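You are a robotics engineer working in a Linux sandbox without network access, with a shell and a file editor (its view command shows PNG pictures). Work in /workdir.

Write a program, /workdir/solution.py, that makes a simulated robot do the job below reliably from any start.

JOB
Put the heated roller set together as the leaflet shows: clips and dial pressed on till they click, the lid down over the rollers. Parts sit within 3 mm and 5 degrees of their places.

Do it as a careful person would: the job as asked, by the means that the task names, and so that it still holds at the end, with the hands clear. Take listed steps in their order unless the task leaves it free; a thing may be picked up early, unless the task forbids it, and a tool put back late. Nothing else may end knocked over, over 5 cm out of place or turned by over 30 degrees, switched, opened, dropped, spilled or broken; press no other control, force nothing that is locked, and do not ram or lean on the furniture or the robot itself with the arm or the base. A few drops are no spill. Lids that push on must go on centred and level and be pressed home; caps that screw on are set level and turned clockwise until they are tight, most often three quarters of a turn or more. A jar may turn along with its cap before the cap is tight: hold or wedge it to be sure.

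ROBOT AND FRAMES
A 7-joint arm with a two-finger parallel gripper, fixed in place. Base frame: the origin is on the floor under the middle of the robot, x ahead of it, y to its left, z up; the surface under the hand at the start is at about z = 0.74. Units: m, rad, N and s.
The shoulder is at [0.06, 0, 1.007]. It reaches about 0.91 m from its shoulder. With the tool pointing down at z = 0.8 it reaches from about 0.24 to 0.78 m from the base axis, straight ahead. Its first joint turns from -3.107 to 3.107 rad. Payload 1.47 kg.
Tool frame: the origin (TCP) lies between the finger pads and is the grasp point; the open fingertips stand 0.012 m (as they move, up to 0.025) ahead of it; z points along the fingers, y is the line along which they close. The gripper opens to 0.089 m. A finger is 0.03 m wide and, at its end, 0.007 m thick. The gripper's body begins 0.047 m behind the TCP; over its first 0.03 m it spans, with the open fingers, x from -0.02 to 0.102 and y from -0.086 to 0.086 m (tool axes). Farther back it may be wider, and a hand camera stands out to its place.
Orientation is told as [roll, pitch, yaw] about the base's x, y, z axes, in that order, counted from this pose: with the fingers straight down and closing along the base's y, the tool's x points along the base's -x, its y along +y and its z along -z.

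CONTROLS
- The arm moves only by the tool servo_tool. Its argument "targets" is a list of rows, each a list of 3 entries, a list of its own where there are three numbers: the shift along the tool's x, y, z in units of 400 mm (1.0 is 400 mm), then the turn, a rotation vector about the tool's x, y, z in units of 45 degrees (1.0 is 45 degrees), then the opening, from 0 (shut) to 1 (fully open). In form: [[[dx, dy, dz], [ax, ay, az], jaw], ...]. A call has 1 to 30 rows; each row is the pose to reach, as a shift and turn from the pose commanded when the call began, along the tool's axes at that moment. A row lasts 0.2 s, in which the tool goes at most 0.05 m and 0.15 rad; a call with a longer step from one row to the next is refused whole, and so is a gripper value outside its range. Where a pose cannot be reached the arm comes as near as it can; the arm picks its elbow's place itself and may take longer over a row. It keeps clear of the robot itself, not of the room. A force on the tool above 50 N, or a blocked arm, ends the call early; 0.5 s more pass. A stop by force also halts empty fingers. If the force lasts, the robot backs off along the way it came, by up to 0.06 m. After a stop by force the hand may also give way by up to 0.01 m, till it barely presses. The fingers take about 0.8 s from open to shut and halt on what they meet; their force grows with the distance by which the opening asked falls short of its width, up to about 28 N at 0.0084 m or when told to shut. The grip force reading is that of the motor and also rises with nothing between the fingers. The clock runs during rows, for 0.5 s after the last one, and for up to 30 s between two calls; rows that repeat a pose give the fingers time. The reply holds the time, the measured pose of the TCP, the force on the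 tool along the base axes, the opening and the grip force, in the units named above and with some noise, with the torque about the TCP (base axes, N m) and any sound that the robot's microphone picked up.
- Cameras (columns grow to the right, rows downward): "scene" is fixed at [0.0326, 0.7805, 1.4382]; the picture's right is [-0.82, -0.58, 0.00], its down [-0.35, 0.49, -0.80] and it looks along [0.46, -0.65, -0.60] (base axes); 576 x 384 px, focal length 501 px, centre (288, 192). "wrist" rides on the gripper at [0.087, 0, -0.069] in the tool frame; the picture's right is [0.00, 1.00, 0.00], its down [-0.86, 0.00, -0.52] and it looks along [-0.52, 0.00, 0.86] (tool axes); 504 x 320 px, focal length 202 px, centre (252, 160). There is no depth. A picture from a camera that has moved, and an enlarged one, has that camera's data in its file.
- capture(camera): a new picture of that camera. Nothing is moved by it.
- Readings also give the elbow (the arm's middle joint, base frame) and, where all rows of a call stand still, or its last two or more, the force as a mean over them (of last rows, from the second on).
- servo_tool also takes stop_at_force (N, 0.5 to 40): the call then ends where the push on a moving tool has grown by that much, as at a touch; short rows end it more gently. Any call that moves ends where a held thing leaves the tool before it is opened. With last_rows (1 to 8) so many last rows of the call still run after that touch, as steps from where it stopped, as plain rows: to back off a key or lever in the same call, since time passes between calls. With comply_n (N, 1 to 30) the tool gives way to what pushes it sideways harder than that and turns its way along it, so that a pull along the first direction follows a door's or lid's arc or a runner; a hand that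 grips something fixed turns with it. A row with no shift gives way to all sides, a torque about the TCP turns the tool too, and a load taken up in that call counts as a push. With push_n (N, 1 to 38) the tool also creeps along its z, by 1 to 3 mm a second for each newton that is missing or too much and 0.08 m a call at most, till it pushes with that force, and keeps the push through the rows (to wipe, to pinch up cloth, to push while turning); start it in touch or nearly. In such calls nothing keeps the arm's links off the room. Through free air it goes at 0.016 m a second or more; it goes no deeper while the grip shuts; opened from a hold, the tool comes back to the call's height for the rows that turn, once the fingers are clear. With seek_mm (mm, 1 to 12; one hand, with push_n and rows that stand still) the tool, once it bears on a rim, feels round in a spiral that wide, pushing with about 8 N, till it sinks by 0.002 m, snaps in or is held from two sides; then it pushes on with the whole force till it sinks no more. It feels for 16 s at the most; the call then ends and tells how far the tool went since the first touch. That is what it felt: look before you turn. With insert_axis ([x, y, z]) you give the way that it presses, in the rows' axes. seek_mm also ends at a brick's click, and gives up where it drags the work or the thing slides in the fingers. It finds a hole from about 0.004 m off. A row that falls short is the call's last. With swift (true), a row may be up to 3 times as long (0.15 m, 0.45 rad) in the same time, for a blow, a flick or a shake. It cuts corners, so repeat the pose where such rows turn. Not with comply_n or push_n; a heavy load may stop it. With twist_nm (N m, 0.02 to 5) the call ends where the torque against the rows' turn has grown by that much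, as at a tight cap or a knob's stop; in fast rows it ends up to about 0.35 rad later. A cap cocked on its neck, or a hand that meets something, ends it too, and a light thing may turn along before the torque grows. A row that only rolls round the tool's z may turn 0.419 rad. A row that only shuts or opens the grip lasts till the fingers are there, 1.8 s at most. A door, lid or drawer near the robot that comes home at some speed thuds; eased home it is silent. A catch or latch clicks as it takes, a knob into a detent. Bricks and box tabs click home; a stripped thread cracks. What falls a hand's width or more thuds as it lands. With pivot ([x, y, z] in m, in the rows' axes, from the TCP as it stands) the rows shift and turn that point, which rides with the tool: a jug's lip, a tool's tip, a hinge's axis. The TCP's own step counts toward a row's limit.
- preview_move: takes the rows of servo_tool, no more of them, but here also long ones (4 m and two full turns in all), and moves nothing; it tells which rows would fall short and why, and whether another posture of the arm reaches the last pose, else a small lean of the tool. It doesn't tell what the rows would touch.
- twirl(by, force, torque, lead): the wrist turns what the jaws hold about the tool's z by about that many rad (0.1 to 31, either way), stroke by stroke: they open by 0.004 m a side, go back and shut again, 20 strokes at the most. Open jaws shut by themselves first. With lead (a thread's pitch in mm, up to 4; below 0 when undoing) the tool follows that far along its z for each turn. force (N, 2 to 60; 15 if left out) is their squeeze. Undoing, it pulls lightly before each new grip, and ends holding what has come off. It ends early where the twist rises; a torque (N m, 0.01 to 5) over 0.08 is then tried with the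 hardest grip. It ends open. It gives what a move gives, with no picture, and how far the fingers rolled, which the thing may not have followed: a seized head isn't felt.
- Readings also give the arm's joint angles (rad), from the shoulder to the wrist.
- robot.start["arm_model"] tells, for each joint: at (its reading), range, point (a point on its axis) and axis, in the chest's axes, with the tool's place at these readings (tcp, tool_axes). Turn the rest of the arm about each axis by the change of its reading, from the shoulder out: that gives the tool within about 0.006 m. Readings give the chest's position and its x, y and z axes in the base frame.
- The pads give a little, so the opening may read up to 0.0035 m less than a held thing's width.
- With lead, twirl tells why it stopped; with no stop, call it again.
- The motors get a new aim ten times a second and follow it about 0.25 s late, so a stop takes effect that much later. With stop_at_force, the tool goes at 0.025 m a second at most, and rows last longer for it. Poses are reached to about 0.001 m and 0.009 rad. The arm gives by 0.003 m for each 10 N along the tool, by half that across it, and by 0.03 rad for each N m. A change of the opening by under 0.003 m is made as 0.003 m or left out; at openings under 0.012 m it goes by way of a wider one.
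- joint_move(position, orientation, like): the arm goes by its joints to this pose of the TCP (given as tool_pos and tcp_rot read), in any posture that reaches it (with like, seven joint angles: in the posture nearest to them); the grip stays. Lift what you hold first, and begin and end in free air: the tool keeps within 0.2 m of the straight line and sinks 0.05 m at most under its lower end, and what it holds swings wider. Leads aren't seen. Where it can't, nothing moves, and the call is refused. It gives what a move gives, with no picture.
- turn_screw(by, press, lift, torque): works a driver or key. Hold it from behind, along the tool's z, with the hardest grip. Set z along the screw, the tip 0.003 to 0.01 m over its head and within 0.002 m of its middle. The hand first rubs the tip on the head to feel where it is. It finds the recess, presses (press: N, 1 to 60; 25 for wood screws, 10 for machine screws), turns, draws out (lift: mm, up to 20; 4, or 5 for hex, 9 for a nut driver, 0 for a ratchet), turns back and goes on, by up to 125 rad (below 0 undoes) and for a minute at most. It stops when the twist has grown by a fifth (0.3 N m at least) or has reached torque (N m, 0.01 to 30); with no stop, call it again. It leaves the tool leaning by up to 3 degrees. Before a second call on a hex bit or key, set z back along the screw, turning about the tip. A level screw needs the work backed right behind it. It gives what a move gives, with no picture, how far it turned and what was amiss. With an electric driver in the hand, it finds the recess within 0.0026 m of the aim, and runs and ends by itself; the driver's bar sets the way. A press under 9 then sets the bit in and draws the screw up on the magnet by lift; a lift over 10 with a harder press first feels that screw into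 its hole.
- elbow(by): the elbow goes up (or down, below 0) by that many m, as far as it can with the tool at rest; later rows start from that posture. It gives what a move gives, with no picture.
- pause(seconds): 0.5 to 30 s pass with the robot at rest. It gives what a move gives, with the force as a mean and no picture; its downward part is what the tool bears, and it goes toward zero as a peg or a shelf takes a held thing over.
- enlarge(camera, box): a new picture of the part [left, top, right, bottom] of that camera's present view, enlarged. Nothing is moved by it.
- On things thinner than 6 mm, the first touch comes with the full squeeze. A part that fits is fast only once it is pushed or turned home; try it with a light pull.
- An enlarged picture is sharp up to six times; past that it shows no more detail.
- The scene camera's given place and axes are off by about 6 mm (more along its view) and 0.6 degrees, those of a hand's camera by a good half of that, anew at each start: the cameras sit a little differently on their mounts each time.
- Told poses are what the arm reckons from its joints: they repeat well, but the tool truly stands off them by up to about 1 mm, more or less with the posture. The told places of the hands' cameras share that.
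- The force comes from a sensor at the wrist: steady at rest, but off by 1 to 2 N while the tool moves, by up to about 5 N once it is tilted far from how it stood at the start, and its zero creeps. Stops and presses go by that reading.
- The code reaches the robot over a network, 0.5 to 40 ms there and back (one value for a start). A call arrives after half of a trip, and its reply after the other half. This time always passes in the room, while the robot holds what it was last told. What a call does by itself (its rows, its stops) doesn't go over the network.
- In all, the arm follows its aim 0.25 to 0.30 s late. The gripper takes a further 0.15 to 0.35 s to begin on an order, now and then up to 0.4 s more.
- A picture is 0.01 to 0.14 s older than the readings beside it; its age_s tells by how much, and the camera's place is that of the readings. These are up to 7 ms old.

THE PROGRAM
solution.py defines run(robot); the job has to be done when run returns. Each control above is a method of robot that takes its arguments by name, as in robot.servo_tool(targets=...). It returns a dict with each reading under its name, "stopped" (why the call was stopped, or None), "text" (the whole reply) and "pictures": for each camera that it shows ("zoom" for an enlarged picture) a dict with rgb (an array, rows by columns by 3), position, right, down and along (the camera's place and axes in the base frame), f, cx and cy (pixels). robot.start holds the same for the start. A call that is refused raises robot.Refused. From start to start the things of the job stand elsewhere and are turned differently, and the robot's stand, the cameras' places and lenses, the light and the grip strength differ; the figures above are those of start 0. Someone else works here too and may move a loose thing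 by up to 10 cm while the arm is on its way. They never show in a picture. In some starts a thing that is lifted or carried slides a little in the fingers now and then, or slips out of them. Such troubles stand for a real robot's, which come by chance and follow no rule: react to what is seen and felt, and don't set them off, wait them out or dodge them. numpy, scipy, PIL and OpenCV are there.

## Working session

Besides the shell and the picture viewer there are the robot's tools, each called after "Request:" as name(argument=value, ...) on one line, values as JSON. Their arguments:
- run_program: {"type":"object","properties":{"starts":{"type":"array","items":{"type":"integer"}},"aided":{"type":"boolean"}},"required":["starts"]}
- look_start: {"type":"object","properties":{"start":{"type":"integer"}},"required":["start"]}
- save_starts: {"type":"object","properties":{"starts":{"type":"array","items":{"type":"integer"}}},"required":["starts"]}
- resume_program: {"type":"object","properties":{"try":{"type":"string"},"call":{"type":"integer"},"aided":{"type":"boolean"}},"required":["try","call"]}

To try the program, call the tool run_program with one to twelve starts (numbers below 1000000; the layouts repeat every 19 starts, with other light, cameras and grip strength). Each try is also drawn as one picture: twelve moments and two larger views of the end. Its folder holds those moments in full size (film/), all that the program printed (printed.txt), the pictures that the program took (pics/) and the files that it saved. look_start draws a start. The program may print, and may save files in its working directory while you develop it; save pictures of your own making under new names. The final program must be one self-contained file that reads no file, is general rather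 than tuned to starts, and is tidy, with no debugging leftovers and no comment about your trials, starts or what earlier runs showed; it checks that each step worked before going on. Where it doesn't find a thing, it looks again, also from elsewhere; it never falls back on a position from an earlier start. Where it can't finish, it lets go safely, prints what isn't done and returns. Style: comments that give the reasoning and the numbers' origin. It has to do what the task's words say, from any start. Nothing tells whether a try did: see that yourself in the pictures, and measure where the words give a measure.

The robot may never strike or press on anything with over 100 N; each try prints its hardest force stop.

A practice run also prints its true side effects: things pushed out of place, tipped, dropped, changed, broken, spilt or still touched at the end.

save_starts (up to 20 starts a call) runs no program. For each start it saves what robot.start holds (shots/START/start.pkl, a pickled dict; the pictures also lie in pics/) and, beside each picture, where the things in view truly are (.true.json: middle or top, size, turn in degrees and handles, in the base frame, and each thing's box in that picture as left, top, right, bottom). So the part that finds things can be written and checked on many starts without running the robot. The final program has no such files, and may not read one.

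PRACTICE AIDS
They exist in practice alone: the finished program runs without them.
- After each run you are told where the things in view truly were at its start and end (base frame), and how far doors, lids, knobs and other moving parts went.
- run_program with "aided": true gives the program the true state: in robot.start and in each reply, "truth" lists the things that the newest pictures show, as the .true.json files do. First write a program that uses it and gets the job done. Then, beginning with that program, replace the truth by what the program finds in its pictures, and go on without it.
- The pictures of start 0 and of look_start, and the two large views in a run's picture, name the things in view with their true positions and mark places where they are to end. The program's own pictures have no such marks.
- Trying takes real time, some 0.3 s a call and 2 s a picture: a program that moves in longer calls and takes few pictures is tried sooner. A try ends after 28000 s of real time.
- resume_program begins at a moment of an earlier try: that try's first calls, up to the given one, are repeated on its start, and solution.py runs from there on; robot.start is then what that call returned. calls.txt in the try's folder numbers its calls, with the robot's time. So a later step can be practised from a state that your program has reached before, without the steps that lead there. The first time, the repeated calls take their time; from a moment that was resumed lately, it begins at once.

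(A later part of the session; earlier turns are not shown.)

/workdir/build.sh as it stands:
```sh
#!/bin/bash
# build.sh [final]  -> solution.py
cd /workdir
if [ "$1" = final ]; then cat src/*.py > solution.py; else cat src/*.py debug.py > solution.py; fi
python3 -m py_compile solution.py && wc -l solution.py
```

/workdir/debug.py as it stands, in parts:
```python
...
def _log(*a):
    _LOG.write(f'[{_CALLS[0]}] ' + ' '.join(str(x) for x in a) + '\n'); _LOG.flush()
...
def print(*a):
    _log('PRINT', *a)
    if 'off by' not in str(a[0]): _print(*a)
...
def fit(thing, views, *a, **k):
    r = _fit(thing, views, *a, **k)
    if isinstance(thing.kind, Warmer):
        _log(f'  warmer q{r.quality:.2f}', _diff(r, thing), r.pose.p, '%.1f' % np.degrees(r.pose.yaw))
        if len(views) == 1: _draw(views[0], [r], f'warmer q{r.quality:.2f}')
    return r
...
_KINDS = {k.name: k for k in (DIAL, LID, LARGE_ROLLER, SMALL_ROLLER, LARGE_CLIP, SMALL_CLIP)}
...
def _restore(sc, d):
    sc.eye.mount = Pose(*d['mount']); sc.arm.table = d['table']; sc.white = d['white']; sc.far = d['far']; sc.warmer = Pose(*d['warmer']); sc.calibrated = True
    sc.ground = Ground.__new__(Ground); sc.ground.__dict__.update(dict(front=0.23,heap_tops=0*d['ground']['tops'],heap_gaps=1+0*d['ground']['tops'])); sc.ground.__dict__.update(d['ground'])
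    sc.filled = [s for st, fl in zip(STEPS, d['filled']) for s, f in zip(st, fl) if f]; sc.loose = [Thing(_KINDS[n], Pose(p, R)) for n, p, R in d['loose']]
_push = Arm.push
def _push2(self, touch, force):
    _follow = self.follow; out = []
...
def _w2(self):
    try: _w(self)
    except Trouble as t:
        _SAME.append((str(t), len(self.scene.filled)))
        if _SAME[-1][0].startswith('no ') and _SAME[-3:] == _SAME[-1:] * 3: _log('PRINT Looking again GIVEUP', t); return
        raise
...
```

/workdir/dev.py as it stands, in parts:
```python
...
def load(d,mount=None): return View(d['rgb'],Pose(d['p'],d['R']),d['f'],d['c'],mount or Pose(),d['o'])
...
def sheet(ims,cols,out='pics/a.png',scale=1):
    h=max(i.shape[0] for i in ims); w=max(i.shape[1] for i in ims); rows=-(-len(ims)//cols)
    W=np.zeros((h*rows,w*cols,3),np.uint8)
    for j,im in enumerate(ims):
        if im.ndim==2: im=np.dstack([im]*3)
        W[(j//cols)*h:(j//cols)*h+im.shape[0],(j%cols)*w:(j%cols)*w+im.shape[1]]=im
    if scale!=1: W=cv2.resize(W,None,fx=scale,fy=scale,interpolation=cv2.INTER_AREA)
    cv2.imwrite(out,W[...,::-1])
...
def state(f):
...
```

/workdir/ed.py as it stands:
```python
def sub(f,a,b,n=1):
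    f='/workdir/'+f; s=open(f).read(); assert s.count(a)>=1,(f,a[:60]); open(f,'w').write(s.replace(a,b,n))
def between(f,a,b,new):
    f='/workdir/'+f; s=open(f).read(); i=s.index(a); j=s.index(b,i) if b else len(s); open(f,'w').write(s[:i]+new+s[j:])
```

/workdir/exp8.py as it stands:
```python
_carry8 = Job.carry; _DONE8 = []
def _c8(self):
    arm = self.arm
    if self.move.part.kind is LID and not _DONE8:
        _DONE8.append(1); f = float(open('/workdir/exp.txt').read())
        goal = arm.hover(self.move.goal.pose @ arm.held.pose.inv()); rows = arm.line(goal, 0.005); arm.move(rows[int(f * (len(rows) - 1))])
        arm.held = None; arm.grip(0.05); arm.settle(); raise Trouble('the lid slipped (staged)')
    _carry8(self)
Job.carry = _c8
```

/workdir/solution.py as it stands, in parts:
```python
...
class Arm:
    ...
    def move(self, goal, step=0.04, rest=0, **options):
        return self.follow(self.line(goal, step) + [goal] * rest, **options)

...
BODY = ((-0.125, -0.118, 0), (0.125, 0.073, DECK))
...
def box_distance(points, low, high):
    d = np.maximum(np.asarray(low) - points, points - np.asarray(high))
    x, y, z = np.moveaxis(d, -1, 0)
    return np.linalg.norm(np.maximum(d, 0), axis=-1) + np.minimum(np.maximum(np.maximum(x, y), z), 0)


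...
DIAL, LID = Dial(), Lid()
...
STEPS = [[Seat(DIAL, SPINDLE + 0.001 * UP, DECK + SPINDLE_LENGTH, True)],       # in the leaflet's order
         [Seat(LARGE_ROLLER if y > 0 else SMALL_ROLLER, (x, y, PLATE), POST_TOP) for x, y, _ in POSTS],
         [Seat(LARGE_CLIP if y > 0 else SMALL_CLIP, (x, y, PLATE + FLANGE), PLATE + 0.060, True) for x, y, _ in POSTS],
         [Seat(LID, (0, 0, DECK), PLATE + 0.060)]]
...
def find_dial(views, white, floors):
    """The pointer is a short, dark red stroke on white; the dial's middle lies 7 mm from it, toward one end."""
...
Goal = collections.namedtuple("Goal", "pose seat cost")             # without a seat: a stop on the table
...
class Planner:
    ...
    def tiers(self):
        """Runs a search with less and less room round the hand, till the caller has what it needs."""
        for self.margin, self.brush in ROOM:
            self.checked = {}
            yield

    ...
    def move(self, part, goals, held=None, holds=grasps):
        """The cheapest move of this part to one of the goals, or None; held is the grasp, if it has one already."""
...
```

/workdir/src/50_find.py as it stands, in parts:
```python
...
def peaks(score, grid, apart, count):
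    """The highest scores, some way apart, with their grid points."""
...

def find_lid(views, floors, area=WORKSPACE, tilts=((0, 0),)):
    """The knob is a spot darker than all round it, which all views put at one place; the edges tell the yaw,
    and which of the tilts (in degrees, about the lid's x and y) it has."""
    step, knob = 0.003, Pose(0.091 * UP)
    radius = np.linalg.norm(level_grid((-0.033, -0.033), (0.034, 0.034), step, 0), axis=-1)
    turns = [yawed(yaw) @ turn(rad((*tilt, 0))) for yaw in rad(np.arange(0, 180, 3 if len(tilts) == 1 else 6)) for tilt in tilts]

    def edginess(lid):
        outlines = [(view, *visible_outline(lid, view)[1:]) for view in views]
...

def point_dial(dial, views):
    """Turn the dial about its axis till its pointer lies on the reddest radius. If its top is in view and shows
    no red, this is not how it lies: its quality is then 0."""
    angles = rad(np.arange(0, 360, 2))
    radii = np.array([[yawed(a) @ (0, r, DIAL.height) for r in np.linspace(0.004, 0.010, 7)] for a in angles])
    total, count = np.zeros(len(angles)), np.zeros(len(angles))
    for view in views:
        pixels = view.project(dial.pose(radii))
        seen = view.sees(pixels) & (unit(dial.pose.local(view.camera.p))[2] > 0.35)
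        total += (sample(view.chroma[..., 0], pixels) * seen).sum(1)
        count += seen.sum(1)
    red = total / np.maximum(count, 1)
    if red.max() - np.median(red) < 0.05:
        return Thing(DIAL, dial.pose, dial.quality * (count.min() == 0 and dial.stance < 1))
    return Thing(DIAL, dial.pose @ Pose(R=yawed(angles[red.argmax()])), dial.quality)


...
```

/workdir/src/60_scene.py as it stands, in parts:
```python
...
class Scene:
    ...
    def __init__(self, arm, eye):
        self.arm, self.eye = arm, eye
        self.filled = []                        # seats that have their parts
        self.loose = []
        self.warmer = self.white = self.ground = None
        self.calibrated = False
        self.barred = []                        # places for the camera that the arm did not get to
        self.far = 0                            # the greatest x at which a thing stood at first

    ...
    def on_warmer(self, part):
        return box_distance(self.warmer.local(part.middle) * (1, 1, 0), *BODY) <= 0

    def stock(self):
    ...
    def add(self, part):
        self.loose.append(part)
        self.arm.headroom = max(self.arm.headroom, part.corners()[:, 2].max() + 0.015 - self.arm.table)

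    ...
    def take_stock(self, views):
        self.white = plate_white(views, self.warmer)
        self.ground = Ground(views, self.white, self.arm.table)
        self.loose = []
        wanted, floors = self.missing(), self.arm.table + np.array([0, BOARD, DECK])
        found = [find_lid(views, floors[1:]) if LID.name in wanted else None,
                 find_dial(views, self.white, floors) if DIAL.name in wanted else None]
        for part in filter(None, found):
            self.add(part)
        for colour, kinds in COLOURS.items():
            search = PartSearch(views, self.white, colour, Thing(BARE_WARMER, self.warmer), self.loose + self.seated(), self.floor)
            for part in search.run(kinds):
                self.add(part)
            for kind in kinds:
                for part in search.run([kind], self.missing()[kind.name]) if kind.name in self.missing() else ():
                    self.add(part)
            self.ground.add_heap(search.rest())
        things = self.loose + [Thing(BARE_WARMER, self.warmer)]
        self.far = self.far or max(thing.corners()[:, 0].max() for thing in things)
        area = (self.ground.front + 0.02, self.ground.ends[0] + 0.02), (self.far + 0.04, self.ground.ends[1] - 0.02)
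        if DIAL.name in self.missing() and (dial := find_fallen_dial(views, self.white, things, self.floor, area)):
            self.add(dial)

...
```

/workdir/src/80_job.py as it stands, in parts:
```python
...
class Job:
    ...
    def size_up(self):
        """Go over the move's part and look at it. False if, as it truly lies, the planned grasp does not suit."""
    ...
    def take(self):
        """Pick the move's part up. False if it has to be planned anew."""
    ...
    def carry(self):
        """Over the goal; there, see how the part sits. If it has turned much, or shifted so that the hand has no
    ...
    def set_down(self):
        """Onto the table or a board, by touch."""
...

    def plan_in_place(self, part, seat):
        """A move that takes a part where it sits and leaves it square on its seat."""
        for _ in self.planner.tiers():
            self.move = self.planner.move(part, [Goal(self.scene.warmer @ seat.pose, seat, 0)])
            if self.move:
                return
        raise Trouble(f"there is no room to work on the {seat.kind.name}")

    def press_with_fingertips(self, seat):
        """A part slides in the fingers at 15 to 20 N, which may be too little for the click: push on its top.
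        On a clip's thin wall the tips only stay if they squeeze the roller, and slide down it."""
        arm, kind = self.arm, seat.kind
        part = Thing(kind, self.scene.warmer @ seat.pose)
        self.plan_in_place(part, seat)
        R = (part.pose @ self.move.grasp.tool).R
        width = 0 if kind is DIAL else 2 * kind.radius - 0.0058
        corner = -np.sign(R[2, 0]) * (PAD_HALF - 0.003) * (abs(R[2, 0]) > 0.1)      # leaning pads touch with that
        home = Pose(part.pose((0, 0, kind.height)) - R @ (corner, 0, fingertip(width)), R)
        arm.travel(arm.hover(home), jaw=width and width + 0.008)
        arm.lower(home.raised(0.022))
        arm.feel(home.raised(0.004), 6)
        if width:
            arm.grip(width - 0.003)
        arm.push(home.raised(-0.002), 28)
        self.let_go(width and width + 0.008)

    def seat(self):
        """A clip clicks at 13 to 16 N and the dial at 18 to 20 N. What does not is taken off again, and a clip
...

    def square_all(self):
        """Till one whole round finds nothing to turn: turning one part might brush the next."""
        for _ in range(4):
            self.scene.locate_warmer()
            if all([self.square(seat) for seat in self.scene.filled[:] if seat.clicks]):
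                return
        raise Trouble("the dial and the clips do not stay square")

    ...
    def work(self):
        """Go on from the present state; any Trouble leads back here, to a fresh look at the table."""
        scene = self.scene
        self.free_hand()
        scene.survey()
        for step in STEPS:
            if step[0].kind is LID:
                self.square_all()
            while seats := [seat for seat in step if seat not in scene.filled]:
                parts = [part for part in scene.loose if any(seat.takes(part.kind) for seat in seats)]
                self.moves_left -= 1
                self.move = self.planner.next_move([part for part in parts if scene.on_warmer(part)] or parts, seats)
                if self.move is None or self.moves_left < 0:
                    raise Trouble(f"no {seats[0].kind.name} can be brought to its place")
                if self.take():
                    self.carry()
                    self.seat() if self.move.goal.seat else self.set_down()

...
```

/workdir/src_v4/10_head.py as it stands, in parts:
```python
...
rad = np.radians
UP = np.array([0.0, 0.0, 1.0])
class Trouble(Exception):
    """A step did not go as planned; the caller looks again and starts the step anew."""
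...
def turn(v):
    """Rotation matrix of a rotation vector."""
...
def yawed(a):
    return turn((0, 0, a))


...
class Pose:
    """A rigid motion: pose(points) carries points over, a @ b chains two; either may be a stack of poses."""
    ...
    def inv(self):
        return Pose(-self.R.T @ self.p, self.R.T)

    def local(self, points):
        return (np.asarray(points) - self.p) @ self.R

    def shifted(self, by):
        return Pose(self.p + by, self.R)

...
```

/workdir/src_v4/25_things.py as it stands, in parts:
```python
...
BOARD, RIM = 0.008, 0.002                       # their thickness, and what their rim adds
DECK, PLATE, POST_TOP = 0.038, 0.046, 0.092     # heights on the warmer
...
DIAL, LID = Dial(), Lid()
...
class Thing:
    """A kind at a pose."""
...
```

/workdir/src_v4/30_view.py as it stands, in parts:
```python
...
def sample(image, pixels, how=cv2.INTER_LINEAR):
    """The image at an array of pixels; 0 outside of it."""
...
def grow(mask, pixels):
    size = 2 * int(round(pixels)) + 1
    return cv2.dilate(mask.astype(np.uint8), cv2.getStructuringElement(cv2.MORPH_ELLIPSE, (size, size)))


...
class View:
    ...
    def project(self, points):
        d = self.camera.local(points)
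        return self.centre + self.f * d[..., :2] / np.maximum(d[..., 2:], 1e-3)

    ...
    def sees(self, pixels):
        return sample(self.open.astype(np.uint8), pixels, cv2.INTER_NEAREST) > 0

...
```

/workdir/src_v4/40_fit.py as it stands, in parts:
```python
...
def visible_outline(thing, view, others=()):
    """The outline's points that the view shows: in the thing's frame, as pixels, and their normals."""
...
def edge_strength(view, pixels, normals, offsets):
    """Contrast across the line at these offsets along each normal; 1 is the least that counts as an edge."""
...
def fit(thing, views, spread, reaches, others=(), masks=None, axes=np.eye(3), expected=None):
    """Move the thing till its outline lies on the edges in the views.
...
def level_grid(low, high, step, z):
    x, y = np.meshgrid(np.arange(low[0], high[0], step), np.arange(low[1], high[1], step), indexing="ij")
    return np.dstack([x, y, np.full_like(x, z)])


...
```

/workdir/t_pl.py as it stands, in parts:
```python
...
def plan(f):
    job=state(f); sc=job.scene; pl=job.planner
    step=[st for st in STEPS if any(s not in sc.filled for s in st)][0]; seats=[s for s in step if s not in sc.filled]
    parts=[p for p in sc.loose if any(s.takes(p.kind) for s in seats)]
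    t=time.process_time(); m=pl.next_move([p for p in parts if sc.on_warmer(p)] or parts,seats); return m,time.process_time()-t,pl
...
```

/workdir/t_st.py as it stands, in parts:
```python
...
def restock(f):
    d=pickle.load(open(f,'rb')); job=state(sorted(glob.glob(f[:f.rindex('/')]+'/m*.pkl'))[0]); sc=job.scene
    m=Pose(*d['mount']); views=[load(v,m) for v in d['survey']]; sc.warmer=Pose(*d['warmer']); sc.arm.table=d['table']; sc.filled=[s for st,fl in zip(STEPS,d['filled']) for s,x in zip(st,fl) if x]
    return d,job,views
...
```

```bash
cd /workdir; cat > t_l2.py <<'E'
from t_st import *
d,job,views=restock('runs/027_start77/s0082.pkl')
def show(l): return l and (l.middle, round(np.degrees(l.pose.yaw),1), np.degrees(l.pose.R[2,:2]).round(1), round(l.quality,2), l.support)
def edginess(lid):
        outlines = [(view, *visible_outline(lid, view)[1:]) for view in views]
        return sum(np.minimum(edge_strength(view, pixels, normals, np.arange(-8, 9) / 2).max(1), 4).sum()
                   for view, pixels, normals in outlines if len(pixels))
out=[]
for yaw in (-78,):
  for tx,ty in itertools.product((-5,0,5),(-11,11)):
    R=yawed(rad(yaw))@turn(rad((tx,ty,0))); g=Thing(LID,Pose((.676,.100,.823),R)@Pose(-0.051*UP))
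    f=fit(g, views, (0.01, 0.01, 0.005, .15, .15, 0.1),(0.012, 0.008, 0.004, 0.002, 0.0015)); out.append(f)
    print(tx,ty,round(edginess(g)),round(edginess(f)),show(f), f.pose((0,0,.091)))
best=max(out,key=lambda t:t.quality)
spot=np.array([0.685,0.108,0.763+.091]); knob=Pose(0.091*UP)
G=[(edginess(Thing(LID, Pose(spot, yawed(rad(y))@turn(rad((tx,ty,0)))) @ knob.inv())),y,tx,ty) for y in range(0,180,6) for tx in (-16,0,16) for ty in (-22,-11,0,11,22)]
print(np.array(sorted(G)[::-1][:6]))
ims=[]
for v in views[:4]:
    im=np.clip(v.rgb,0,255).astype(np.uint8).copy()
    for u in visible_outline(best, v)[1]: cv2.circle(im, tuple(np.round(u).astype(int).tolist()), 1, (0, 255, 0), -1)
    ims.append(im)
sheet(ims[1:3],2,scale=0.8)
E
timeout 550 python3 t_l2.py
```

```text
-5 -11 6147 7443 (array([0.6768, 0.0997, 0.8262]), np.float64(-77.8), array([ 6.7, -8.8]), np.float64(0.6), np.int64(1238)) [0.6819 0.1056 0.8655]
-5 11 5477 5829 (array([0.6758, 0.0981, 0.8183]), np.float64(-78.6), array([-10.1,  -6.5]), np.float64(0.24), np.int64(546)) [0.6817 0.0921 0.8574]
0 -11 5367 6037 (array([0.6761, 0.1009, 0.8262]), np.float64(-78.4), array([ 8.3, -3.1]), np.float64(0.3), np.int64(638)) [0.677  0.107  0.8657]
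0 11 5118 5084 (array([0.6776, 0.098 , 0.8218]), np.float64(-79.8), array([-10.7,   0.6]), np.float64(0.21), np.int64(458)) [0.6785 0.0906 0.8611]
5 -11 4954 5051 (array([0.676 , 0.1032, 0.8245]), np.float64(-78.2), array([10.3,  3.8]), np.float64(0.23), np.int64(470)) [0.6719 0.1097 0.8638]
5 11 4833 5188 (array([0.6777, 0.0985, 0.8219]), np.float64(-79.5), array([-10.3,   2.8]), np.float64(0.21), np.int64(446)) [0.677  0.0911 0.8612]
[[5540.8911  102.        0.       11.    ]
 [5497.2061  102.       16.       11.    ]
 [5489.416   108.       16.        0.    ]
 [5385.2739  114.        0.       11.    ]
 [5379.561   108.        0.       11.    ]
 [5342.2119   96.       16.       11.    ]]
```

View /workdir/pics/a.png

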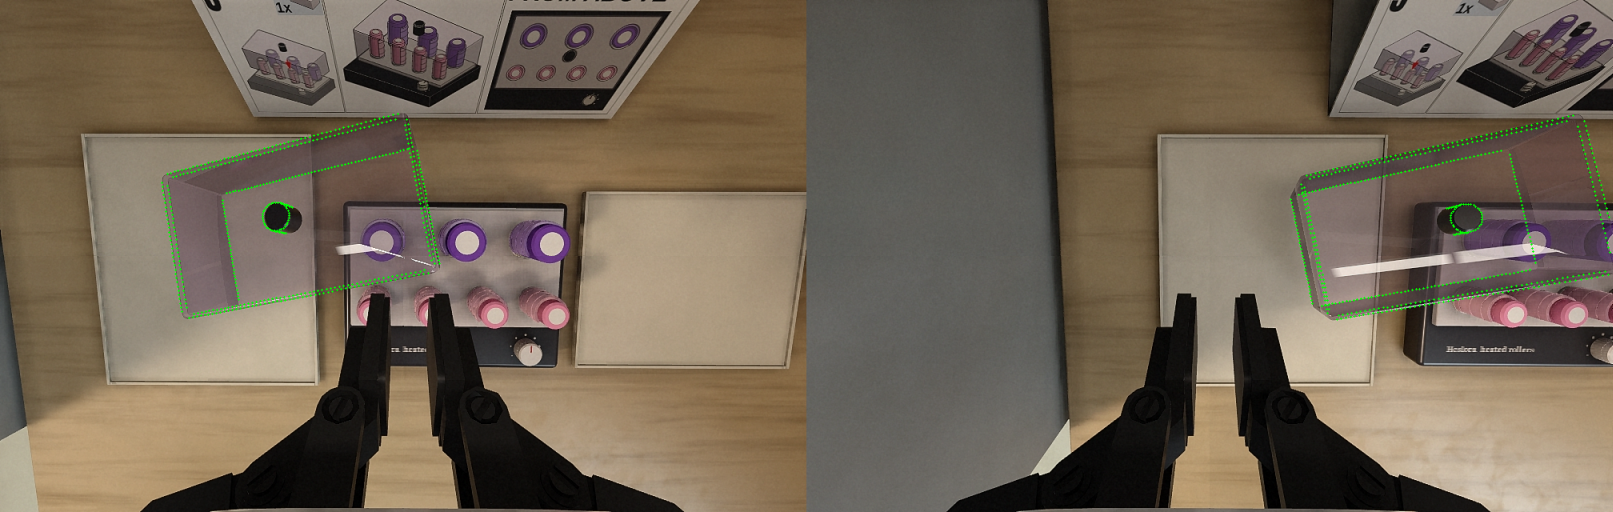

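```bash
cd /workdir; cat > e1.py <<'E'
from ed import *
between('src/50_find.py','def find_lid(','def point_dial(','''def lid_guesses(views, area, floor, turns):
    """The knob is a spot darker than all round it, which all views put at one place; the edges tell which of the
    turns the lid has. A guess for each of the four darkest spots at the height of a knob over that floor."""
    step, knob = 0.003, Pose(0.091 * UP)
    radius = np.linalg.norm(level_grid((-0.033, -0.033), (0.034, 0.034), step, 0), axis=-1)

    def edginess(lid):
        outlines = [(view, *visible_outline(lid, view)[1:]) for view in views]
        return sum(np.minimum(edge_strength(view, pixels, normals, np.arange(-8, 9) / 2).max(1), 4).sum()
                   for view, pixels, normals in outlines if len(pixels))

    grid = level_grid(*area, step, floor + knob.p[2])
    darkness = np.full(grid.shape[:2], np.inf)
    for view in views:
        pixels = view.project(grid)
        grey = cv2.blur(sample(np.log(view.smooth.max(-1) + 10), pixels), (4, 4))
        around = cv2.erode(grey, (np.abs(radius - 0.030) < 0.002).astype(np.uint8))
        darkness = np.where(grow(~view.sees(pixels), 0.038 / step), darkness, np.minimum(darkness, around - grey))
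    darkness = cv2.GaussianBlur(np.where(np.isfinite(darkness), np.maximum(darkness, 0), 0), (0, 0), 0.006 / step)
    return [max((Thing(LID, Pose(spot, R) @ knob.inv()) for R in turns), key=edginess) for _, spot in peaks(darkness, grid, 0.04, 4)]


def fit_lid(pose, views, sway):
    return fit(Thing(LID, pose), views, (0.01, 0.01, 0.005, sway, sway, 0.1), (0.012, 0.008, 0.004, 0.002, 0.0015))


def find_lid(views, floors):
    """The lid where it stands level; a glint on the knob may shift its dark spot by some 5 mm."""
    turns = [yawed(a) for a in rad(np.arange(0, 180, 3))]
    found = [fit_lid(guess.pose.shifted((x, y, 0)), views, 0.03) for floor in floors
             for guess in lid_guesses(views, WORKSPACE, floor, turns) for x in (-0.005, 0.005) for y in (-0.005, 0.005)]
    lid = max(found, key=lambda thing: thing.quality)
    return lid if lid.quality > 0.35 else None


def find_propped_lid(views, warmer):
    """A lid that has fallen may lean on the warmer. A fit finds its edges only from within about 3 degrees, so the
    guesses are shaken about their knobs and fitted again, the better ones more often."""
    rng, area = np.random.default_rng(0), (warmer.p[:2] - 0.24, warmer.p[:2] + 0.24)
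    turns = [yawed(rad(a)) @ turn((0, rad(tilt), 0)) for a in range(0, 180, 6) for tilt in (-12, 0, 12)]
    found = [guess for height in np.arange(0.02, 0.11, 0.015) for guess in lid_guesses(views, area, warmer.p[2] + height, turns)]
    for count, shakes in ((24, 8), (10, 20), (4, 50)):
        found = found[:count]
        for k, _ in itertools.product(range(count), range(shakes)):
            knob = found[k].pose @ Pose(0.091 * UP)
            shaken = knob @ Pose(rng.normal(0, 0.004, 3), turn(rng.normal(0, 0.1, 3))) @ Pose(-0.091 * UP)
            found[k] = max(found[k], fit_lid(shaken, views, 0.15), key=lambda thing: thing.support * thing.quality)
        found.sort(key=lambda thing: -thing.support * thing.quality)
    return found[0] if found[0].quality > 0.35 else None


''')
E
python3 e1.py; cat > t_l.py <<'E'
from t_st import *
def show(l): return l and (l.middle, round(float(np.degrees(l.pose.yaw)),1), round(float(np.degrees(np.arccos(l.pose.R[2,2]))),1), round(float(l.quality),2), int(l.support))
for f in sys.argv[1:]:
  d,job,views=restock(f)
  print([(t['centre'],t['yaw'],t['tilt']) for t in d['truth'] if 'lid' in t['name']][:1], len(views), d['warmer'][0])
  t=time.process_time(); print(show(find_lid(views,d['table']+np.array([BOARD,DECK]))), round(time.process_time()-t))
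  t=time.process_time(); print(show(find_propped_lid(views,Pose(*d['warmer']))), round(time.process_time()-t))
E
timeout 550 python3 t_l.py runs/027_start77/s0082.pkl runs/027_start77/s0118.pkl runs/027_start77/s0271.pkl
```

```text
[([0.676, 0.1, 0.823], -78.0, 11)] 6 [ 0.6266 -0.0567  0.7423]
None 5
(array([0.6768, 0.0988, 0.8263]), 102.2, 10.6, 0.65, 1315) 63
[([0.676, 0.1, 0.823], -78.0, 11)] 12 [ 0.6267 -0.0567  0.7427]
None 7
(array([0.6768, 0.0992, 0.8264]), 102.3, 10.9, 0.64, 2286) 103
[([0.677, 0.111, 0.822], -79.0, 11)] 6 [ 0.6268 -0.0569  0.742 ]
None 6
(array([0.6777, 0.11  , 0.8258]), 101.0, 10.4, 0.64, 1322) 77
```

```bash
cd /workdir; cat > e1.py <<'E'
from ed import *
sub('src/60_scene.py','''        found = [find_lid(views, floors[1:]) if LID.name in wanted else None,
                 find_dial(views, self.white, floors) if DIAL.name in wanted else None]
        for part in filter(None, found):
            self.add(part)
''','''        lid = find_lid(views, floors[1:]) if LID.name in wanted else None
        if list(wanted) == [LID.name] and (lid is None or lid.quality < 0.5):       # it may have been carried by now
            lid = find_propped_lid(views, self.warmer) or lid
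        for part in filter(None, [lid, DIAL.name in wanted and find_dial(views, self.white, floors)]):
            self.add(part)
        self.lid_place = self.lid_place or (lid and lid.pose)
''')
sub('src/60_scene.py','''        self.warmer = self.white = self.ground = None
''','''        self.warmer = self.white = self.ground = None
        self.lid_place = None                   # where the lid stood at first
''')
sub('src/60_scene.py','''        return box_distance(self.warmer.local(part.middle) * (1, 1, 0), *BODY) <= 0
''','''        """Whether the part's middle, or any of the lid's rim, is over the warmer."""
        points = part.pose(LID.feet[1][:, :3]) if part.kind is LID else part.middle
        return box_distance(self.warmer.local(points) * (1, 1, 0), *BODY).min() <= 0
''')
sub('src/80_job.py','''    def square_all(self):
        """Till one whole round finds nothing to turn: turning one part might brush the next."""
''','''    def uncover(self):
        """A lid that has fallen on the warmer may have turned clips, and is in the way: it goes back to where it stood."""
        lids = [part for part in self.scene.loose if part.kind is LID]
        if not lids:
            raise Trouble("the lid is not to be seen")
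        if self.scene.on_warmer(lids[0]):
            self.plan(lids[0], Goal(self.scene.lid_place, None, 0))
            if not self.take():
                raise Trouble("the lid does not lie as it seemed")
            self.carry()
            self.set_down()

    def square_all(self):
        """Till one whole round finds nothing to turn: turning one part might brush the next."""
''')
between('src/80_job.py','    def plan_in_place(','    def press_with_fingertips(','''    def plan(self, part, goal):
        for _ in self.planner.tiers():
            self.move = self.planner.move(part, [goal])
            if self.move:
                return
        raise Trouble(f"there is no room to work on the {part.kind.name}")

''')
sub('src/80_job.py','''        part = Thing(kind, self.scene.warmer @ seat.pose)
        self.plan_in_place(part, seat)
''','''        part = Thing(kind, self.scene.warmer @ seat.pose)
        self.plan(part, Goal(part.pose, seat, 0))
''')
sub('src/80_job.py','''        self.plan_in_place(part, seat)
        self.size_up()''','''        self.plan(part, Goal(scene.warmer @ seat.pose, seat, 0))
        self.size_up()''')
sub('src/80_job.py','''                self.square_all()
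''','''                self.uncover()
                self.square_all()
''')
sub('debug.py',"    sc.filled = [s for st, fl in zip(STEPS, d['filled']) for s, f in zip(st, fl) if f]; sc.loose = [Thing(_KINDS[n], Pose(p, R)) for n, p, R in d['loose']]\n","    sc.filled = [s for st, fl in zip(STEPS, d['filled']) for s, f in zip(st, fl) if f]; sc.loose = [Thing(_KINDS[n], Pose(p, R)) for n, p, R in d['loose']]\n    sc.lid_place = ([t.pose for t in sc.loose if t.kind is LID] + [None])[0]\n")
sub('debug.py',"""    if isinstance(thing.kind, Warmer):
        _log(""","""    if isinstance(thing.kind, Warmer) and len(views) == 1:
        _log(""")
E
python3 e1.py; grep -n "class Pose" -A 40 src/10_head.py | grep -n "__len__\|__bool__"; grep -n "on_warmer(" src/*.py; ./build.sh; cat exp8.py >> solution.py; echo /workdir/runs/026_start77/m0634.pkl > resume.txt; echo 0.5 > exp.txt
cat > t_l3.py <<'E'
from t_st import *
out=[]
for r in sorted(glob.glob('runs/02[456]_start*')):
    ms=sorted(glob.glob(r+'/m*.pkl'))
    if not ms: continue
    job=state(ms[0]); sc=job.scene
    for l in sc.loose:
        if l.kind is LID: out.append(round(1000*float(box_distance(sc.warmer.local(l.pose(LID.feet[1][:, :3])) * (1, 1, 0), *BODY).min())))
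print(sorted(out))
E
timeout 300 python3 t_l3.py
```

```text
src/60_scene.py:32:    def on_warmer(self, part):
src/70_plan.py:173:        goals = [Goal(part.pose, None, 2)] * (part.kind is LID or not self.scene.on_warmer(part))
src/80_job.py:97:        arm.lower(tool.raised(over_it + 0.012 * self.scene.on_warmer(part)), jaw=move.opening)
src/80_job.py:131:        if scene.on_warmer(part):               # gently, out from between the rollers
src/80_job.py:274:        if self.scene.on_warmer(lids[0]):
src/80_job.py:303:                self.move = self.planner.next_move([part for part in parts if scene.on_warmer(part)] or parts, seats)
2285 solution.py
[33, 34, 38, 43, 43, 44, 49, 50, 52, 53, 54, 61, 81, 90]
```

Request:
resume_program(try="026_start77", call=634, aided=true)

```text
start 77: the program ran to its end; ended at 1794 s after 636 calls; force stops 0; side effects: none; picture: runs/028_start77/film.png
truly, at the start (base frame, m): roller warmer middle [0.605, -0.055, 0.786], turned -90.0 degrees; large roller middle [0.528, 0.327, 0.778], turned 175.0 degrees; large roller middle [0.415, 0.075, 0.77], turned -124.0 degrees; large roller middle [0.585, 0.245, 0.778], turned -90.0 degrees; small roller middle [0.411, 0.262, 0.77], turned 171.0 degrees; small roller middle [0.562, 0.173, 0.778], turned -82.0 degrees; small roller middle [0.582, 0.32, 0.778], turned -90.0 degrees; small roller middle [0.757, 0.043, 0.77], turned -140.0 degrees; warmer lid middle [0.7, 0.245, 0.799], turned -90.0 degrees; large roller clip middle [0.54, -0.399, 0.765], turned 176.0 degrees; large roller clip middle [0.55, -0.45, 0.765], turned -10.0 degrees; large roller clip middle [0.613, -0.348, 0.77], turned -60.0 degrees; small roller clip middle [0.468, -0.299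, 0.753], turned -21.0 degrees; small roller clip middle [0.678, -0.249, 0.761], turned 101.0 degrees; small roller clip middle [0.681, -0.433, 0.761], turned -165.0 degrees; small roller clip middle [0.631, -0.26, 0.761], turned -149.0 degrees
truly, at the end (base frame, m): roller warmer middle [0.604, -0.056, 0.786], turned -90.0 degrees; large roller middle [0.66, 0.022, 0.816], turned 141.0 degrees; large roller middle [0.659, -0.134, 0.816], turned -145.0 degrees; large roller middle [0.66, -0.056, 0.816], turned -116.0 degrees; small roller middle [0.591, -0.142, 0.816], turned 118.0 degrees; small roller middle [0.592, -0.027, 0.816], turned -100.0 degrees; small roller middle [0.593, 0.031, 0.816], turned -127.0 degrees; small roller middle [0.592, -0.085, 0.816], turned -143.0 degrees; warmer lid middle [0.789, 0.098, 0.821], turned -96.0 degrees; large roller clip middle [0.664, -0.056, 0.812], turned -90.0 degrees; large roller clip middle [0.663, -0.134, 0.812], turned -91.0 degrees; large roller clip middle [0.664, 0.022, 0.812], turned -91.0 degrees; small roller clip middle [0.595, 0.031, 0.812], turned -90.0 degrees; small roller clip middle [0.595, -0.027, 0.812], turned -89.0 degrees; small roller clip middle [0.594, -0.142, 0.812], turned -90.0 degrees; small roller clip middle [0.594, -0.085, 0.812], turned -90.0 degrees
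Looking again: the lid slipped (staged).
Looking again: the lid is not where it was.
Looking again: the lid is not to be seen.
Looking again: the lid is not to be seen.
Looking again: the lid is not where it was.
Looking again: the lid is not where it was.
Looking again: the lid is not to be seen.
Looking again: the lid is not where it was.
Looking again: the lid is not where it was.
Looking again: the lid is not where it was.
Looking again: the lid is not where it was.
Looking again: the lid is not where it was.
Not done; not in place: 1 x lid
```

```bash
cd /workdir; cut -c1-220 runs/028_start77/log.txt | head -40; ls runs/028_start77/v*.jpg | head -20 | tr '\n' ' '
```

```text
[7]   warmer q0.75 [ 0.1  0.  -0.1]mm [-0. -0. -0.]deg [ 0.6268 -0.056   0.7432] -90.2
[11]   look dial q0.94 [ 0.4  0.2 -0.1]mm [-0.1 -0.   0.3]deg [ 0.5329 -0.1405  0.7911]
[14]   gap large clip [0.661  0.0223] -0.3 yaw -90.4 [(-91.0, 0)]
[17]   gap large clip [ 0.6604 -0.0555] 0.2 yaw -89.9 [(-90.0, 0)]
[20]   gap large clip [ 0.66   -0.1338] -0.6 yaw -90.8 [(-91.0, 0)]
[23]   gap small clip [0.5928 0.0317] 0.8 yaw -89.4 [(-89.0, 0)]
[26]   gap small clip [ 0.5931 -0.0267] 0.8 yaw -89.4 [(-89.0, 0)]
[29]   gap small clip [ 0.5924 -0.0846] 0.5 yaw -89.7 [(-90.0, 0)]
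[33]   gap small clip [ 0.5922 -0.1422] 0.4 yaw -89.8 [(-90.0, 0)]
[33] MOVE lid [0.7007 0.2447 0.8022] st1 cost 0.1 m0.004 L10 tw-6 w0.024 -> seat [ 0.6268 -0.056   0.7812] up1 L10 tw20 0s
[36]   look lid q0.83 [0.3 1.4 1.3]mm [-0.5  0.3  0. ]deg [0.701  0.2462 0.8034]
[40]   feel 6 free=True off [ 0.  -0.2 -1. ] F [-0.1 -0.2  1. ] o0.0376 click=False
[45] PRINT Looking again: the lid slipped (staged).
[83] STOCK missing {} loose 1 table 0.7432 mount [-0.0028 -0.0006 -0.003 ] minq 0.37
[87]   look lid q0.37 [-1.1 -1.2 -5.3]mm [-1.4  0.3  0.5]deg [ 0.6244 -0.02    0.8449]
[87] PRINT Looking again: the lid is not where it was.
[124] STOCK missing {'lid': 1} loose 0 table 0.7432 mount [-0.0028 -0.0006 -0.003 ] minq 1.00
[161] STOCK missing {'lid': 1} loose 0 table 0.7432 mount [-0.0028 -0.0006 -0.003 ] minq 1.00
[161] PRINT Looking again: the lid is not to be seen.
[198] STOCK missing {'lid': 1} loose 0 table 0.7432 mount [-0.0028 -0.0006 -0.003 ] minq 1.00
[234] STOCK missing {'lid': 1} loose 0 table 0.7432 mount [-0.0028 -0.0006 -0.003 ] minq 1.00
[234] PRINT Looking again: the lid is not to be seen.
[270] STOCK missing {} loose 1 table 0.7432 mount [-0.0028 -0.0006 -0.003 ] minq 0.51
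[276]   warmer q0.68 [0.  0.8 0.6]mm [-0.  -0.   0.2]deg [ 0.6268 -0.056   0.7431] -90.3
[281]   look dial q0.96 [ 0.3 -0.4 -0.1]mm [-0.1  0.   0.4]deg [ 0.5327 -0.141   0.791 ]
[284]   gap large clip [0.6609 0.022 ] -0.4 yaw -90.7 [(-91.0, 0)]
[287]   gap large clip [ 0.661  -0.0563] 0.6 yaw -89.7 [(-90.0, 0)]
[291]   gap large clip [ 0.6601 -0.1342] -0.6 yaw -90.9 [(-91.0, 0)]
[294]   gap small clip [0.5932 0.0316] 0.8 yaw -89.5 [(-90.0, 0)]
[297]   gap small clip [ 0.5931 -0.0271] 1.0 yaw -89.3 [(-89.0, 0)]
[300]   gap small clip [ 0.5925 -0.0849] 0.4 yaw -89.9 [(-90.0, 0)]
[304]   gap small clip [ 0.5919 -0.1425] 0.4 yaw -89.9 [(-90.0, 0)]
[304] MOVE lid [0.8606 0.0085 0.8084] st1 cost 0.3 m0.004 L30 tw-34 w0.024 -> seat [ 0.6268 -0.056   0.7811] up1 L10 tw-25 0s
[308]   look lid q0.25 [ 0.2 -0.4  3.4]mm [0.4 0.5 0.4]deg [0.8608 0.008  0.8118]
[308] PRINT Looking again: the lid is not where it was.
[346] STOCK missing {} loose 1 table 0.7432 mount [-0.0028 -0.0006 -0.003 ] minq 0.37
[350]   look lid q0.40 [ 1.  -2.8  4. ]mm [-1.2 -0.6  0.4]deg [ 0.6263 -0.0463  0.8505]
[350] PRINT Looking again: the lid is not where it was.
[388] STOCK missing {'lid': 1} loose 0 table 0.7432 mount [-0.0028 -0.0006 -0.003 ] minq 1.00
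[425] STOCK missing {'lid': 1} loose 0 table 0.7432 mount [-0.0028 -0.0006 -0.003 ] minq 1.00
runs/028_start77/v0007.jpg runs/028_start77/v0011.jpg runs/028_start77/v0014.jpg runs/028_start77/v0017.jpg runs/028_start77/v0020.jpg runs/028_start77/v0023.jpg runs/028_start77/v0026.jpg runs/028_start77/v0029.jpg runs/028_start77/v0033.jpg runs/028_start77/v0036.jpg runs/028_start77/v0087.jpg runs/028_start77/v0276.jpg runs/028_start77/v0281.jpg runs/028_start77/v0284.jpg runs/028_start77/v0287.jpg runs/028_start77/v0291.jpg runs/028_start77/v0294.jpg runs/028_start77/v0297.jpg runs/028_start77/v0300.jpg runs/028_start77/v0304.jpg 
```

View /workdir/runs/028_start77/film.png

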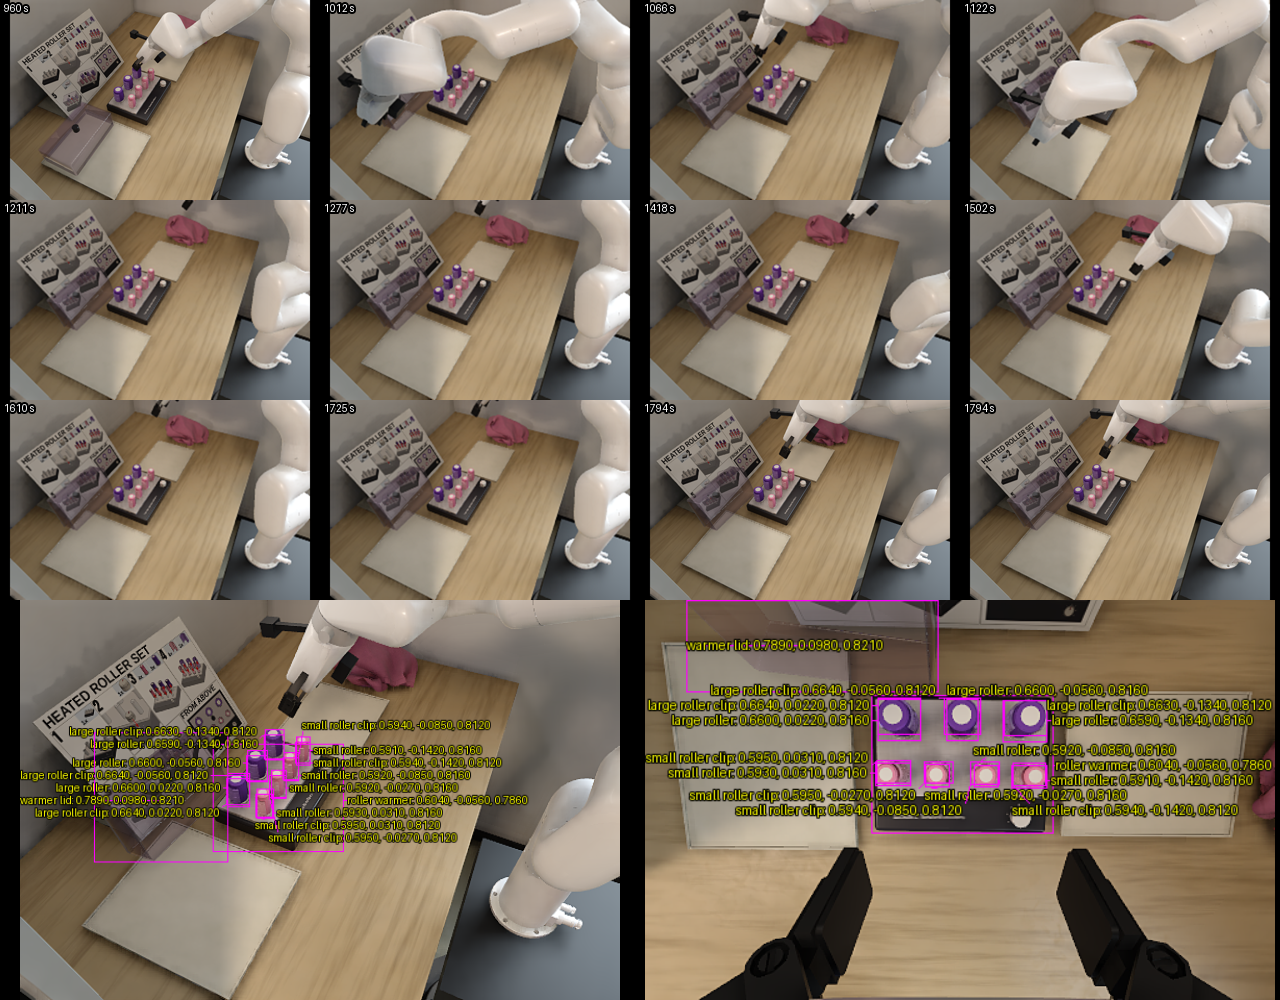

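```bash
cd /workdir; cat > e1.py <<'E'
from ed import *
sub('src/50_find.py','return found[0] if found[0].quality > 0.35 else None','return found[0] if found[0].quality > 0.45 else None')
sub('debug.py',"if _SAME[-1][0].startswith('no ') and","if (_SAME[-1][0].startswith('no ') or 'lid' in _SAME[-1][0]) and")
E
python3 e1.py; ./build.sh; cat exp8.py >> solution.py; echo 0.8 > exp.txt
```

```text
2285 solution.py
```

Request:
resume_program(try="026_start77", call=634, aided=true)

```text
start 77: the program ran to its end; ended at 1407 s after 365 calls; force stops 0; side effects: none; picture: runs/029_start77/film.png
truly, at the start (base frame, m): roller warmer middle [0.605, -0.055, 0.786], turned -90.0 degrees; large roller middle [0.528, 0.327, 0.778], turned 175.0 degrees; large roller middle [0.415, 0.075, 0.77], turned -124.0 degrees; large roller middle [0.585, 0.245, 0.778], turned -90.0 degrees; small roller middle [0.411, 0.262, 0.77], turned 171.0 degrees; small roller middle [0.562, 0.173, 0.778], turned -82.0 degrees; small roller middle [0.582, 0.32, 0.778], turned -90.0 degrees; small roller middle [0.757, 0.043, 0.77], turned -140.0 degrees; warmer lid middle [0.7, 0.245, 0.799], turned -90.0 degrees; large roller clip middle [0.54, -0.399, 0.765], turned 176.0 degrees; large roller clip middle [0.55, -0.45, 0.765], turned -10.0 degrees; large roller clip middle [0.613, -0.348, 0.77], turned -60.0 degrees; small roller clip middle [0.468, -0.299, 0.753], turned -21.0 degrees; small roller clip middle [0.678, -0.249, 0.761], turned 101.0 degrees; small roller clip middle [0.681, -0.433, 0.761], turned -165.0 degrees; small roller clip middle [0.631, -0.26, 0.761], turned -149.0 degrees
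truly, at the end (base frame, m): roller warmer middle [0.604, -0.056, 0.786], turned -90.0 degrees; large roller middle [0.66, 0.022, 0.816], turned 141.0 degrees; large roller middle [0.66, -0.134, 0.816], turned -145.0 degrees; large roller middle [0.66, -0.056, 0.816], turned -117.0 degrees; small roller middle [0.591, -0.142, 0.816], turned 118.0 degrees; small roller middle [0.592, -0.027, 0.816], turned -100.0 degrees; small roller middle [0.593, 0.032, 0.816], turned -128.0 degrees; small roller middle [0.592, -0.084, 0.816], turned -142.0 degrees; warmer lid middle [0.626, -0.056, 0.829], turned -91.0 degrees; large roller clip middle [0.663, -0.056, 0.812], turned -90.0 degrees; large roller clip middle [0.663, -0.135, 0.812], turned -91.0 degrees; large roller clip middle [0.664, 0.022, 0.812], turned -91.0 degrees; small roller clip middle [0.596, 0.032, 0.812], turned -91.0 degrees; small roller clip middle [0.595, -0.027, 0.812], turned -89.0 degrees; small roller clip middle [0.594, -0.142, 0.812], turned -90.0 degrees; small roller clip middle [0.594, -0.084, 0.812], turned -89.0 degrees
Looking again: the lid slipped (staged).
Looking again: the lid is not to be seen.
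Looking again: the lid is not to be seen.
Done.
```

```bash
cd /workdir; grep -v "gap \|look dial" runs/029_start77/log.txt | cut -c1-200 | tail -32; cat > t_l4.py <<'E'
from t_st import *
for f in sorted(glob.glob('runs/029_start77/s0*.pkl')):
    d=pickle.load(open(f,'rb')); print(f[-9:],[(t['centre'],t['yaw'],t['tilt']) for t in d['truth'] if 'lid' in t['name']][:1])
d,job,views=restock(sorted(glob.glob('runs/029_start77/s0*.pkl'))[0])
sheet([np.clip(v.rgb,0,255).astype(np.uint8) for v in views[1:3]],2,scale=0.7)
E
python3 t_l4.py
```

```text
[7]   warmer q0.73 [ 0.2 -0.  -0.1]mm [-0. -0. -0.]deg [ 0.6268 -0.0561  0.7433] -90.2
[32] MOVE lid [0.7007 0.2447 0.8022] st1 cost 0.1 m0.004 L10 tw-6 w0.024 -> seat [ 0.6268 -0.0561  0.7813] up1 L10 tw20 0s
[35]   look lid q0.85 [0.7 1.5 1.3]mm [-0.4  0.3 -0. ]deg [0.7014 0.2462 0.8034]
[38]   feel 6 free=True off [ 0.1 -0.3 -0.5] F [-0.2 -0.2  0.8] o0.0376 click=False
[43] PRINT Looking again: the lid slipped (staged).
[82] STOCK missing {'lid': 1} loose 0 table 0.7432 mount [-0.0028 -0.0006 -0.003 ] minq 1.00
[119] STOCK missing {'lid': 1} loose 0 table 0.7432 mount [-0.0028 -0.0006 -0.003 ] minq 1.00
[119] PRINT Looking again: the lid is not to be seen.
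[156] STOCK missing {'lid': 1} loose 0 table 0.7432 mount [-0.0028 -0.0006 -0.003 ] minq 1.00
[193] STOCK missing {'lid': 1} loose 0 table 0.7432 mount [-0.0028 -0.0006 -0.003 ] minq 1.00
[193] PRINT Looking again: the lid is not to be seen.
[229] STOCK missing {} loose 1 table 0.7432 mount [-0.0028 -0.0006 -0.003 ] minq 0.65
[233]   look lid q0.88 [0.5 0.4 0.5]mm [ 0.1  0.1 -0.1]deg [0.6349 0.0487 0.8481]
[236]   feel 6 free=True off [-0.1  0.1 -0.4] F [-0.2  0.1  1.1] o0.0376 click=False
[243]   hand lid q0.84 [-0.4  0.1 -0. ]mm [0.2 0.1 0.2]deg [0.7005 0.2447 0.99  ]
[246]   feel 3 free=False off [ 0.3 -0.2  9.3] F [-0.7 -0.4 -0.6] o0.0236 click=False
[255]   warmer q0.65 [-0.   0.6  0.9]mm [-0.  -0.   0.3]deg [ 0.6269 -0.056   0.7429] -90.2
[273]   look large clip q0.86 [ 1.  -0.3  2.3]mm [ 0.4 -0.2  3.2]deg [ 0.6618 -0.1345  0.8172]
[276]   feel 6 free=True off [ 0.1 -0.4 -0. ] F [-0.4  0.   1. ] o0.0560 click=False
[287]   look small clip q0.87 [ 1.6 -0.   2.4]mm [ 0.5 -0.2 -3.1]deg [0.5954 0.0317 0.8174]
[290]   feel 6 free=True off [ 0.5  0.4 -0.6] F [-0.4  0.   1.3] o0.0456 click=False
[311]   warmer q0.64 [-0.2  0.2  0.3]mm [-0.  -0.  -0.2]deg [ 0.6267 -0.0558  0.7432] -90.3
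[340] MOVE lid [0.7007 0.2447 0.8022] st1 cost 0.1 m0.004 L10 tw24 w0.024 -> seat [ 0.6267 -0.0558  0.7812] up1 L10 tw50 0s
[343]   look lid q0.89 [ 0.8 -0.4  1.2]mm [-0.4  0.2  0.3]deg [0.7015 0.2444 0.8034]
[346]   feel 6 free=True off [ 0.4  0.8 -0.6] F [-0.3 -0.1  1.3] o0.0380 click=False
[351]   hand lid q0.86 [ 0.3 -0.   0.1]mm [ 0.2 -0.   0. ]deg [ 0.6271 -0.0555  0.9896]
[353]   warmer q0.67 [ 0.2 -0.8 -0.5]mm [-0.  -0.  -0.2]deg [ 0.627  -0.0566  0.7427] -90.5
[356]   feel 8 free=False off [0.2 0.5 5.2] F [-0.9  0.1 -0.8] o0.0240 click=False
[360]   look lid q0.75 [ 0.4  0.5 -0.3]mm [-0.   0.7 -0.1]deg [ 0.6274 -0.0561  0.8314]
[365] VERDICT ['heat dial?']
[365] PRINT Done.
[365] real 1001 cpu 419
s0082.pkl [([0.633, 0.048, 0.844], -96.0, 24)]
s0119.pkl [([0.633, 0.048, 0.844], -96.0, 24)]
s0156.pkl [([0.633, 0.048, 0.844], -96.0, 24)]
s0193.pkl [([0.633, 0.048, 0.844], -96.0, 24)]
s0229.pkl [([0.633, 0.048, 0.844], -96.0, 24)]
```

View /workdir/pics/a.png

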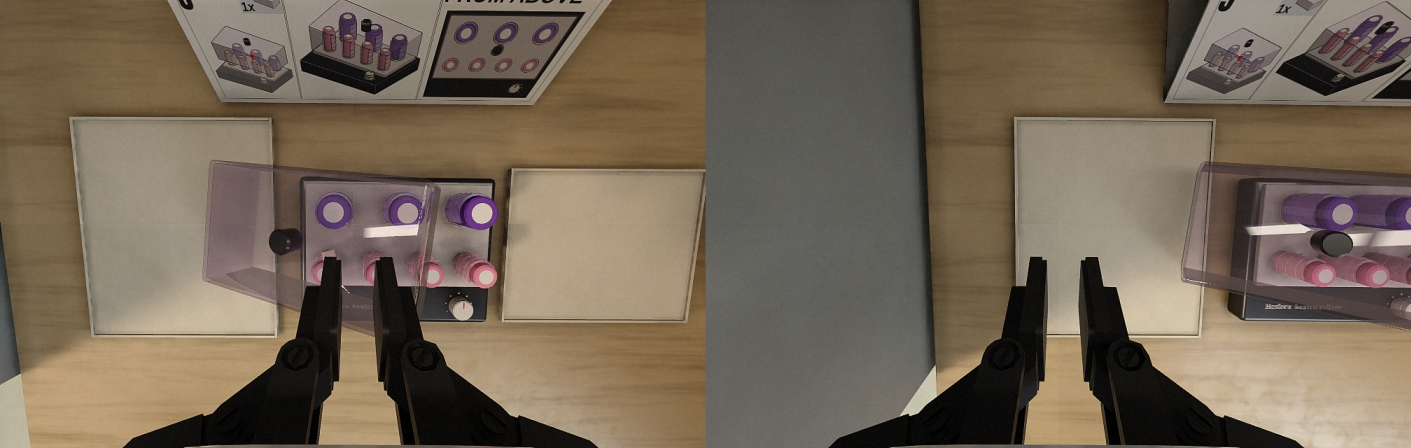

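```bash
cd /workdir; sed -i 's/for tilt in (-12, 0, 12)\]/for tilt in range(-24, 25, 12)]/' src/50_find.py; (timeout 560 python3 t_l.py runs/029_start77/s0082.pkl runs/029_start77/s0156.pkl runs/027_start77/s0178.pkl > o1.txt &  timeout 560 python3 t_l.py runs/029_start77/s0119.pkl runs/027_start77/s0082.pkl > o2.txt; wait); cat o1.txt o2.txt
```

```text
[([0.633, 0.048, 0.844], -96.0, 24)] 6 [ 0.627  -0.0567  0.7425]
None 5
(array([0.6345, 0.047 , 0.8478]), 83.6, 23.6, 0.67, 1414) 65
[([0.633, 0.048, 0.844], -96.0, 24)] 6 [ 0.627  -0.0567  0.7424]
None 4
(array([0.6345, 0.0481, 0.8473]), 83.6, 24.3, 0.67, 1419) 57
[([0.677, 0.104, 0.823], -77.0, 11)] 6 [ 0.6267 -0.0567  0.7428]
None 4
(array([0.6781, 0.1028, 0.8263]), 102.6, 11.0, 0.63, 1279) 62
[([0.633, 0.048, 0.844], -96.0, 24)] 12 [ 0.6269 -0.0567  0.7427]
None 7
(array([0.6345, 0.0474, 0.8476]), 83.6, 23.8, 0.61, 2117) 100
[([0.676, 0.1, 0.823], -78.0, 11)] 6 [ 0.6266 -0.0567  0.7423]
None 4
(array([0.6768, 0.0988, 0.8263]), 102.2, 10.6, 0.65, 1315) 59
```

```bash
cd /workdir; rm -rf src_v5; cp -r src src_v5; ./build.sh
```

```text
2285 solution.py
```

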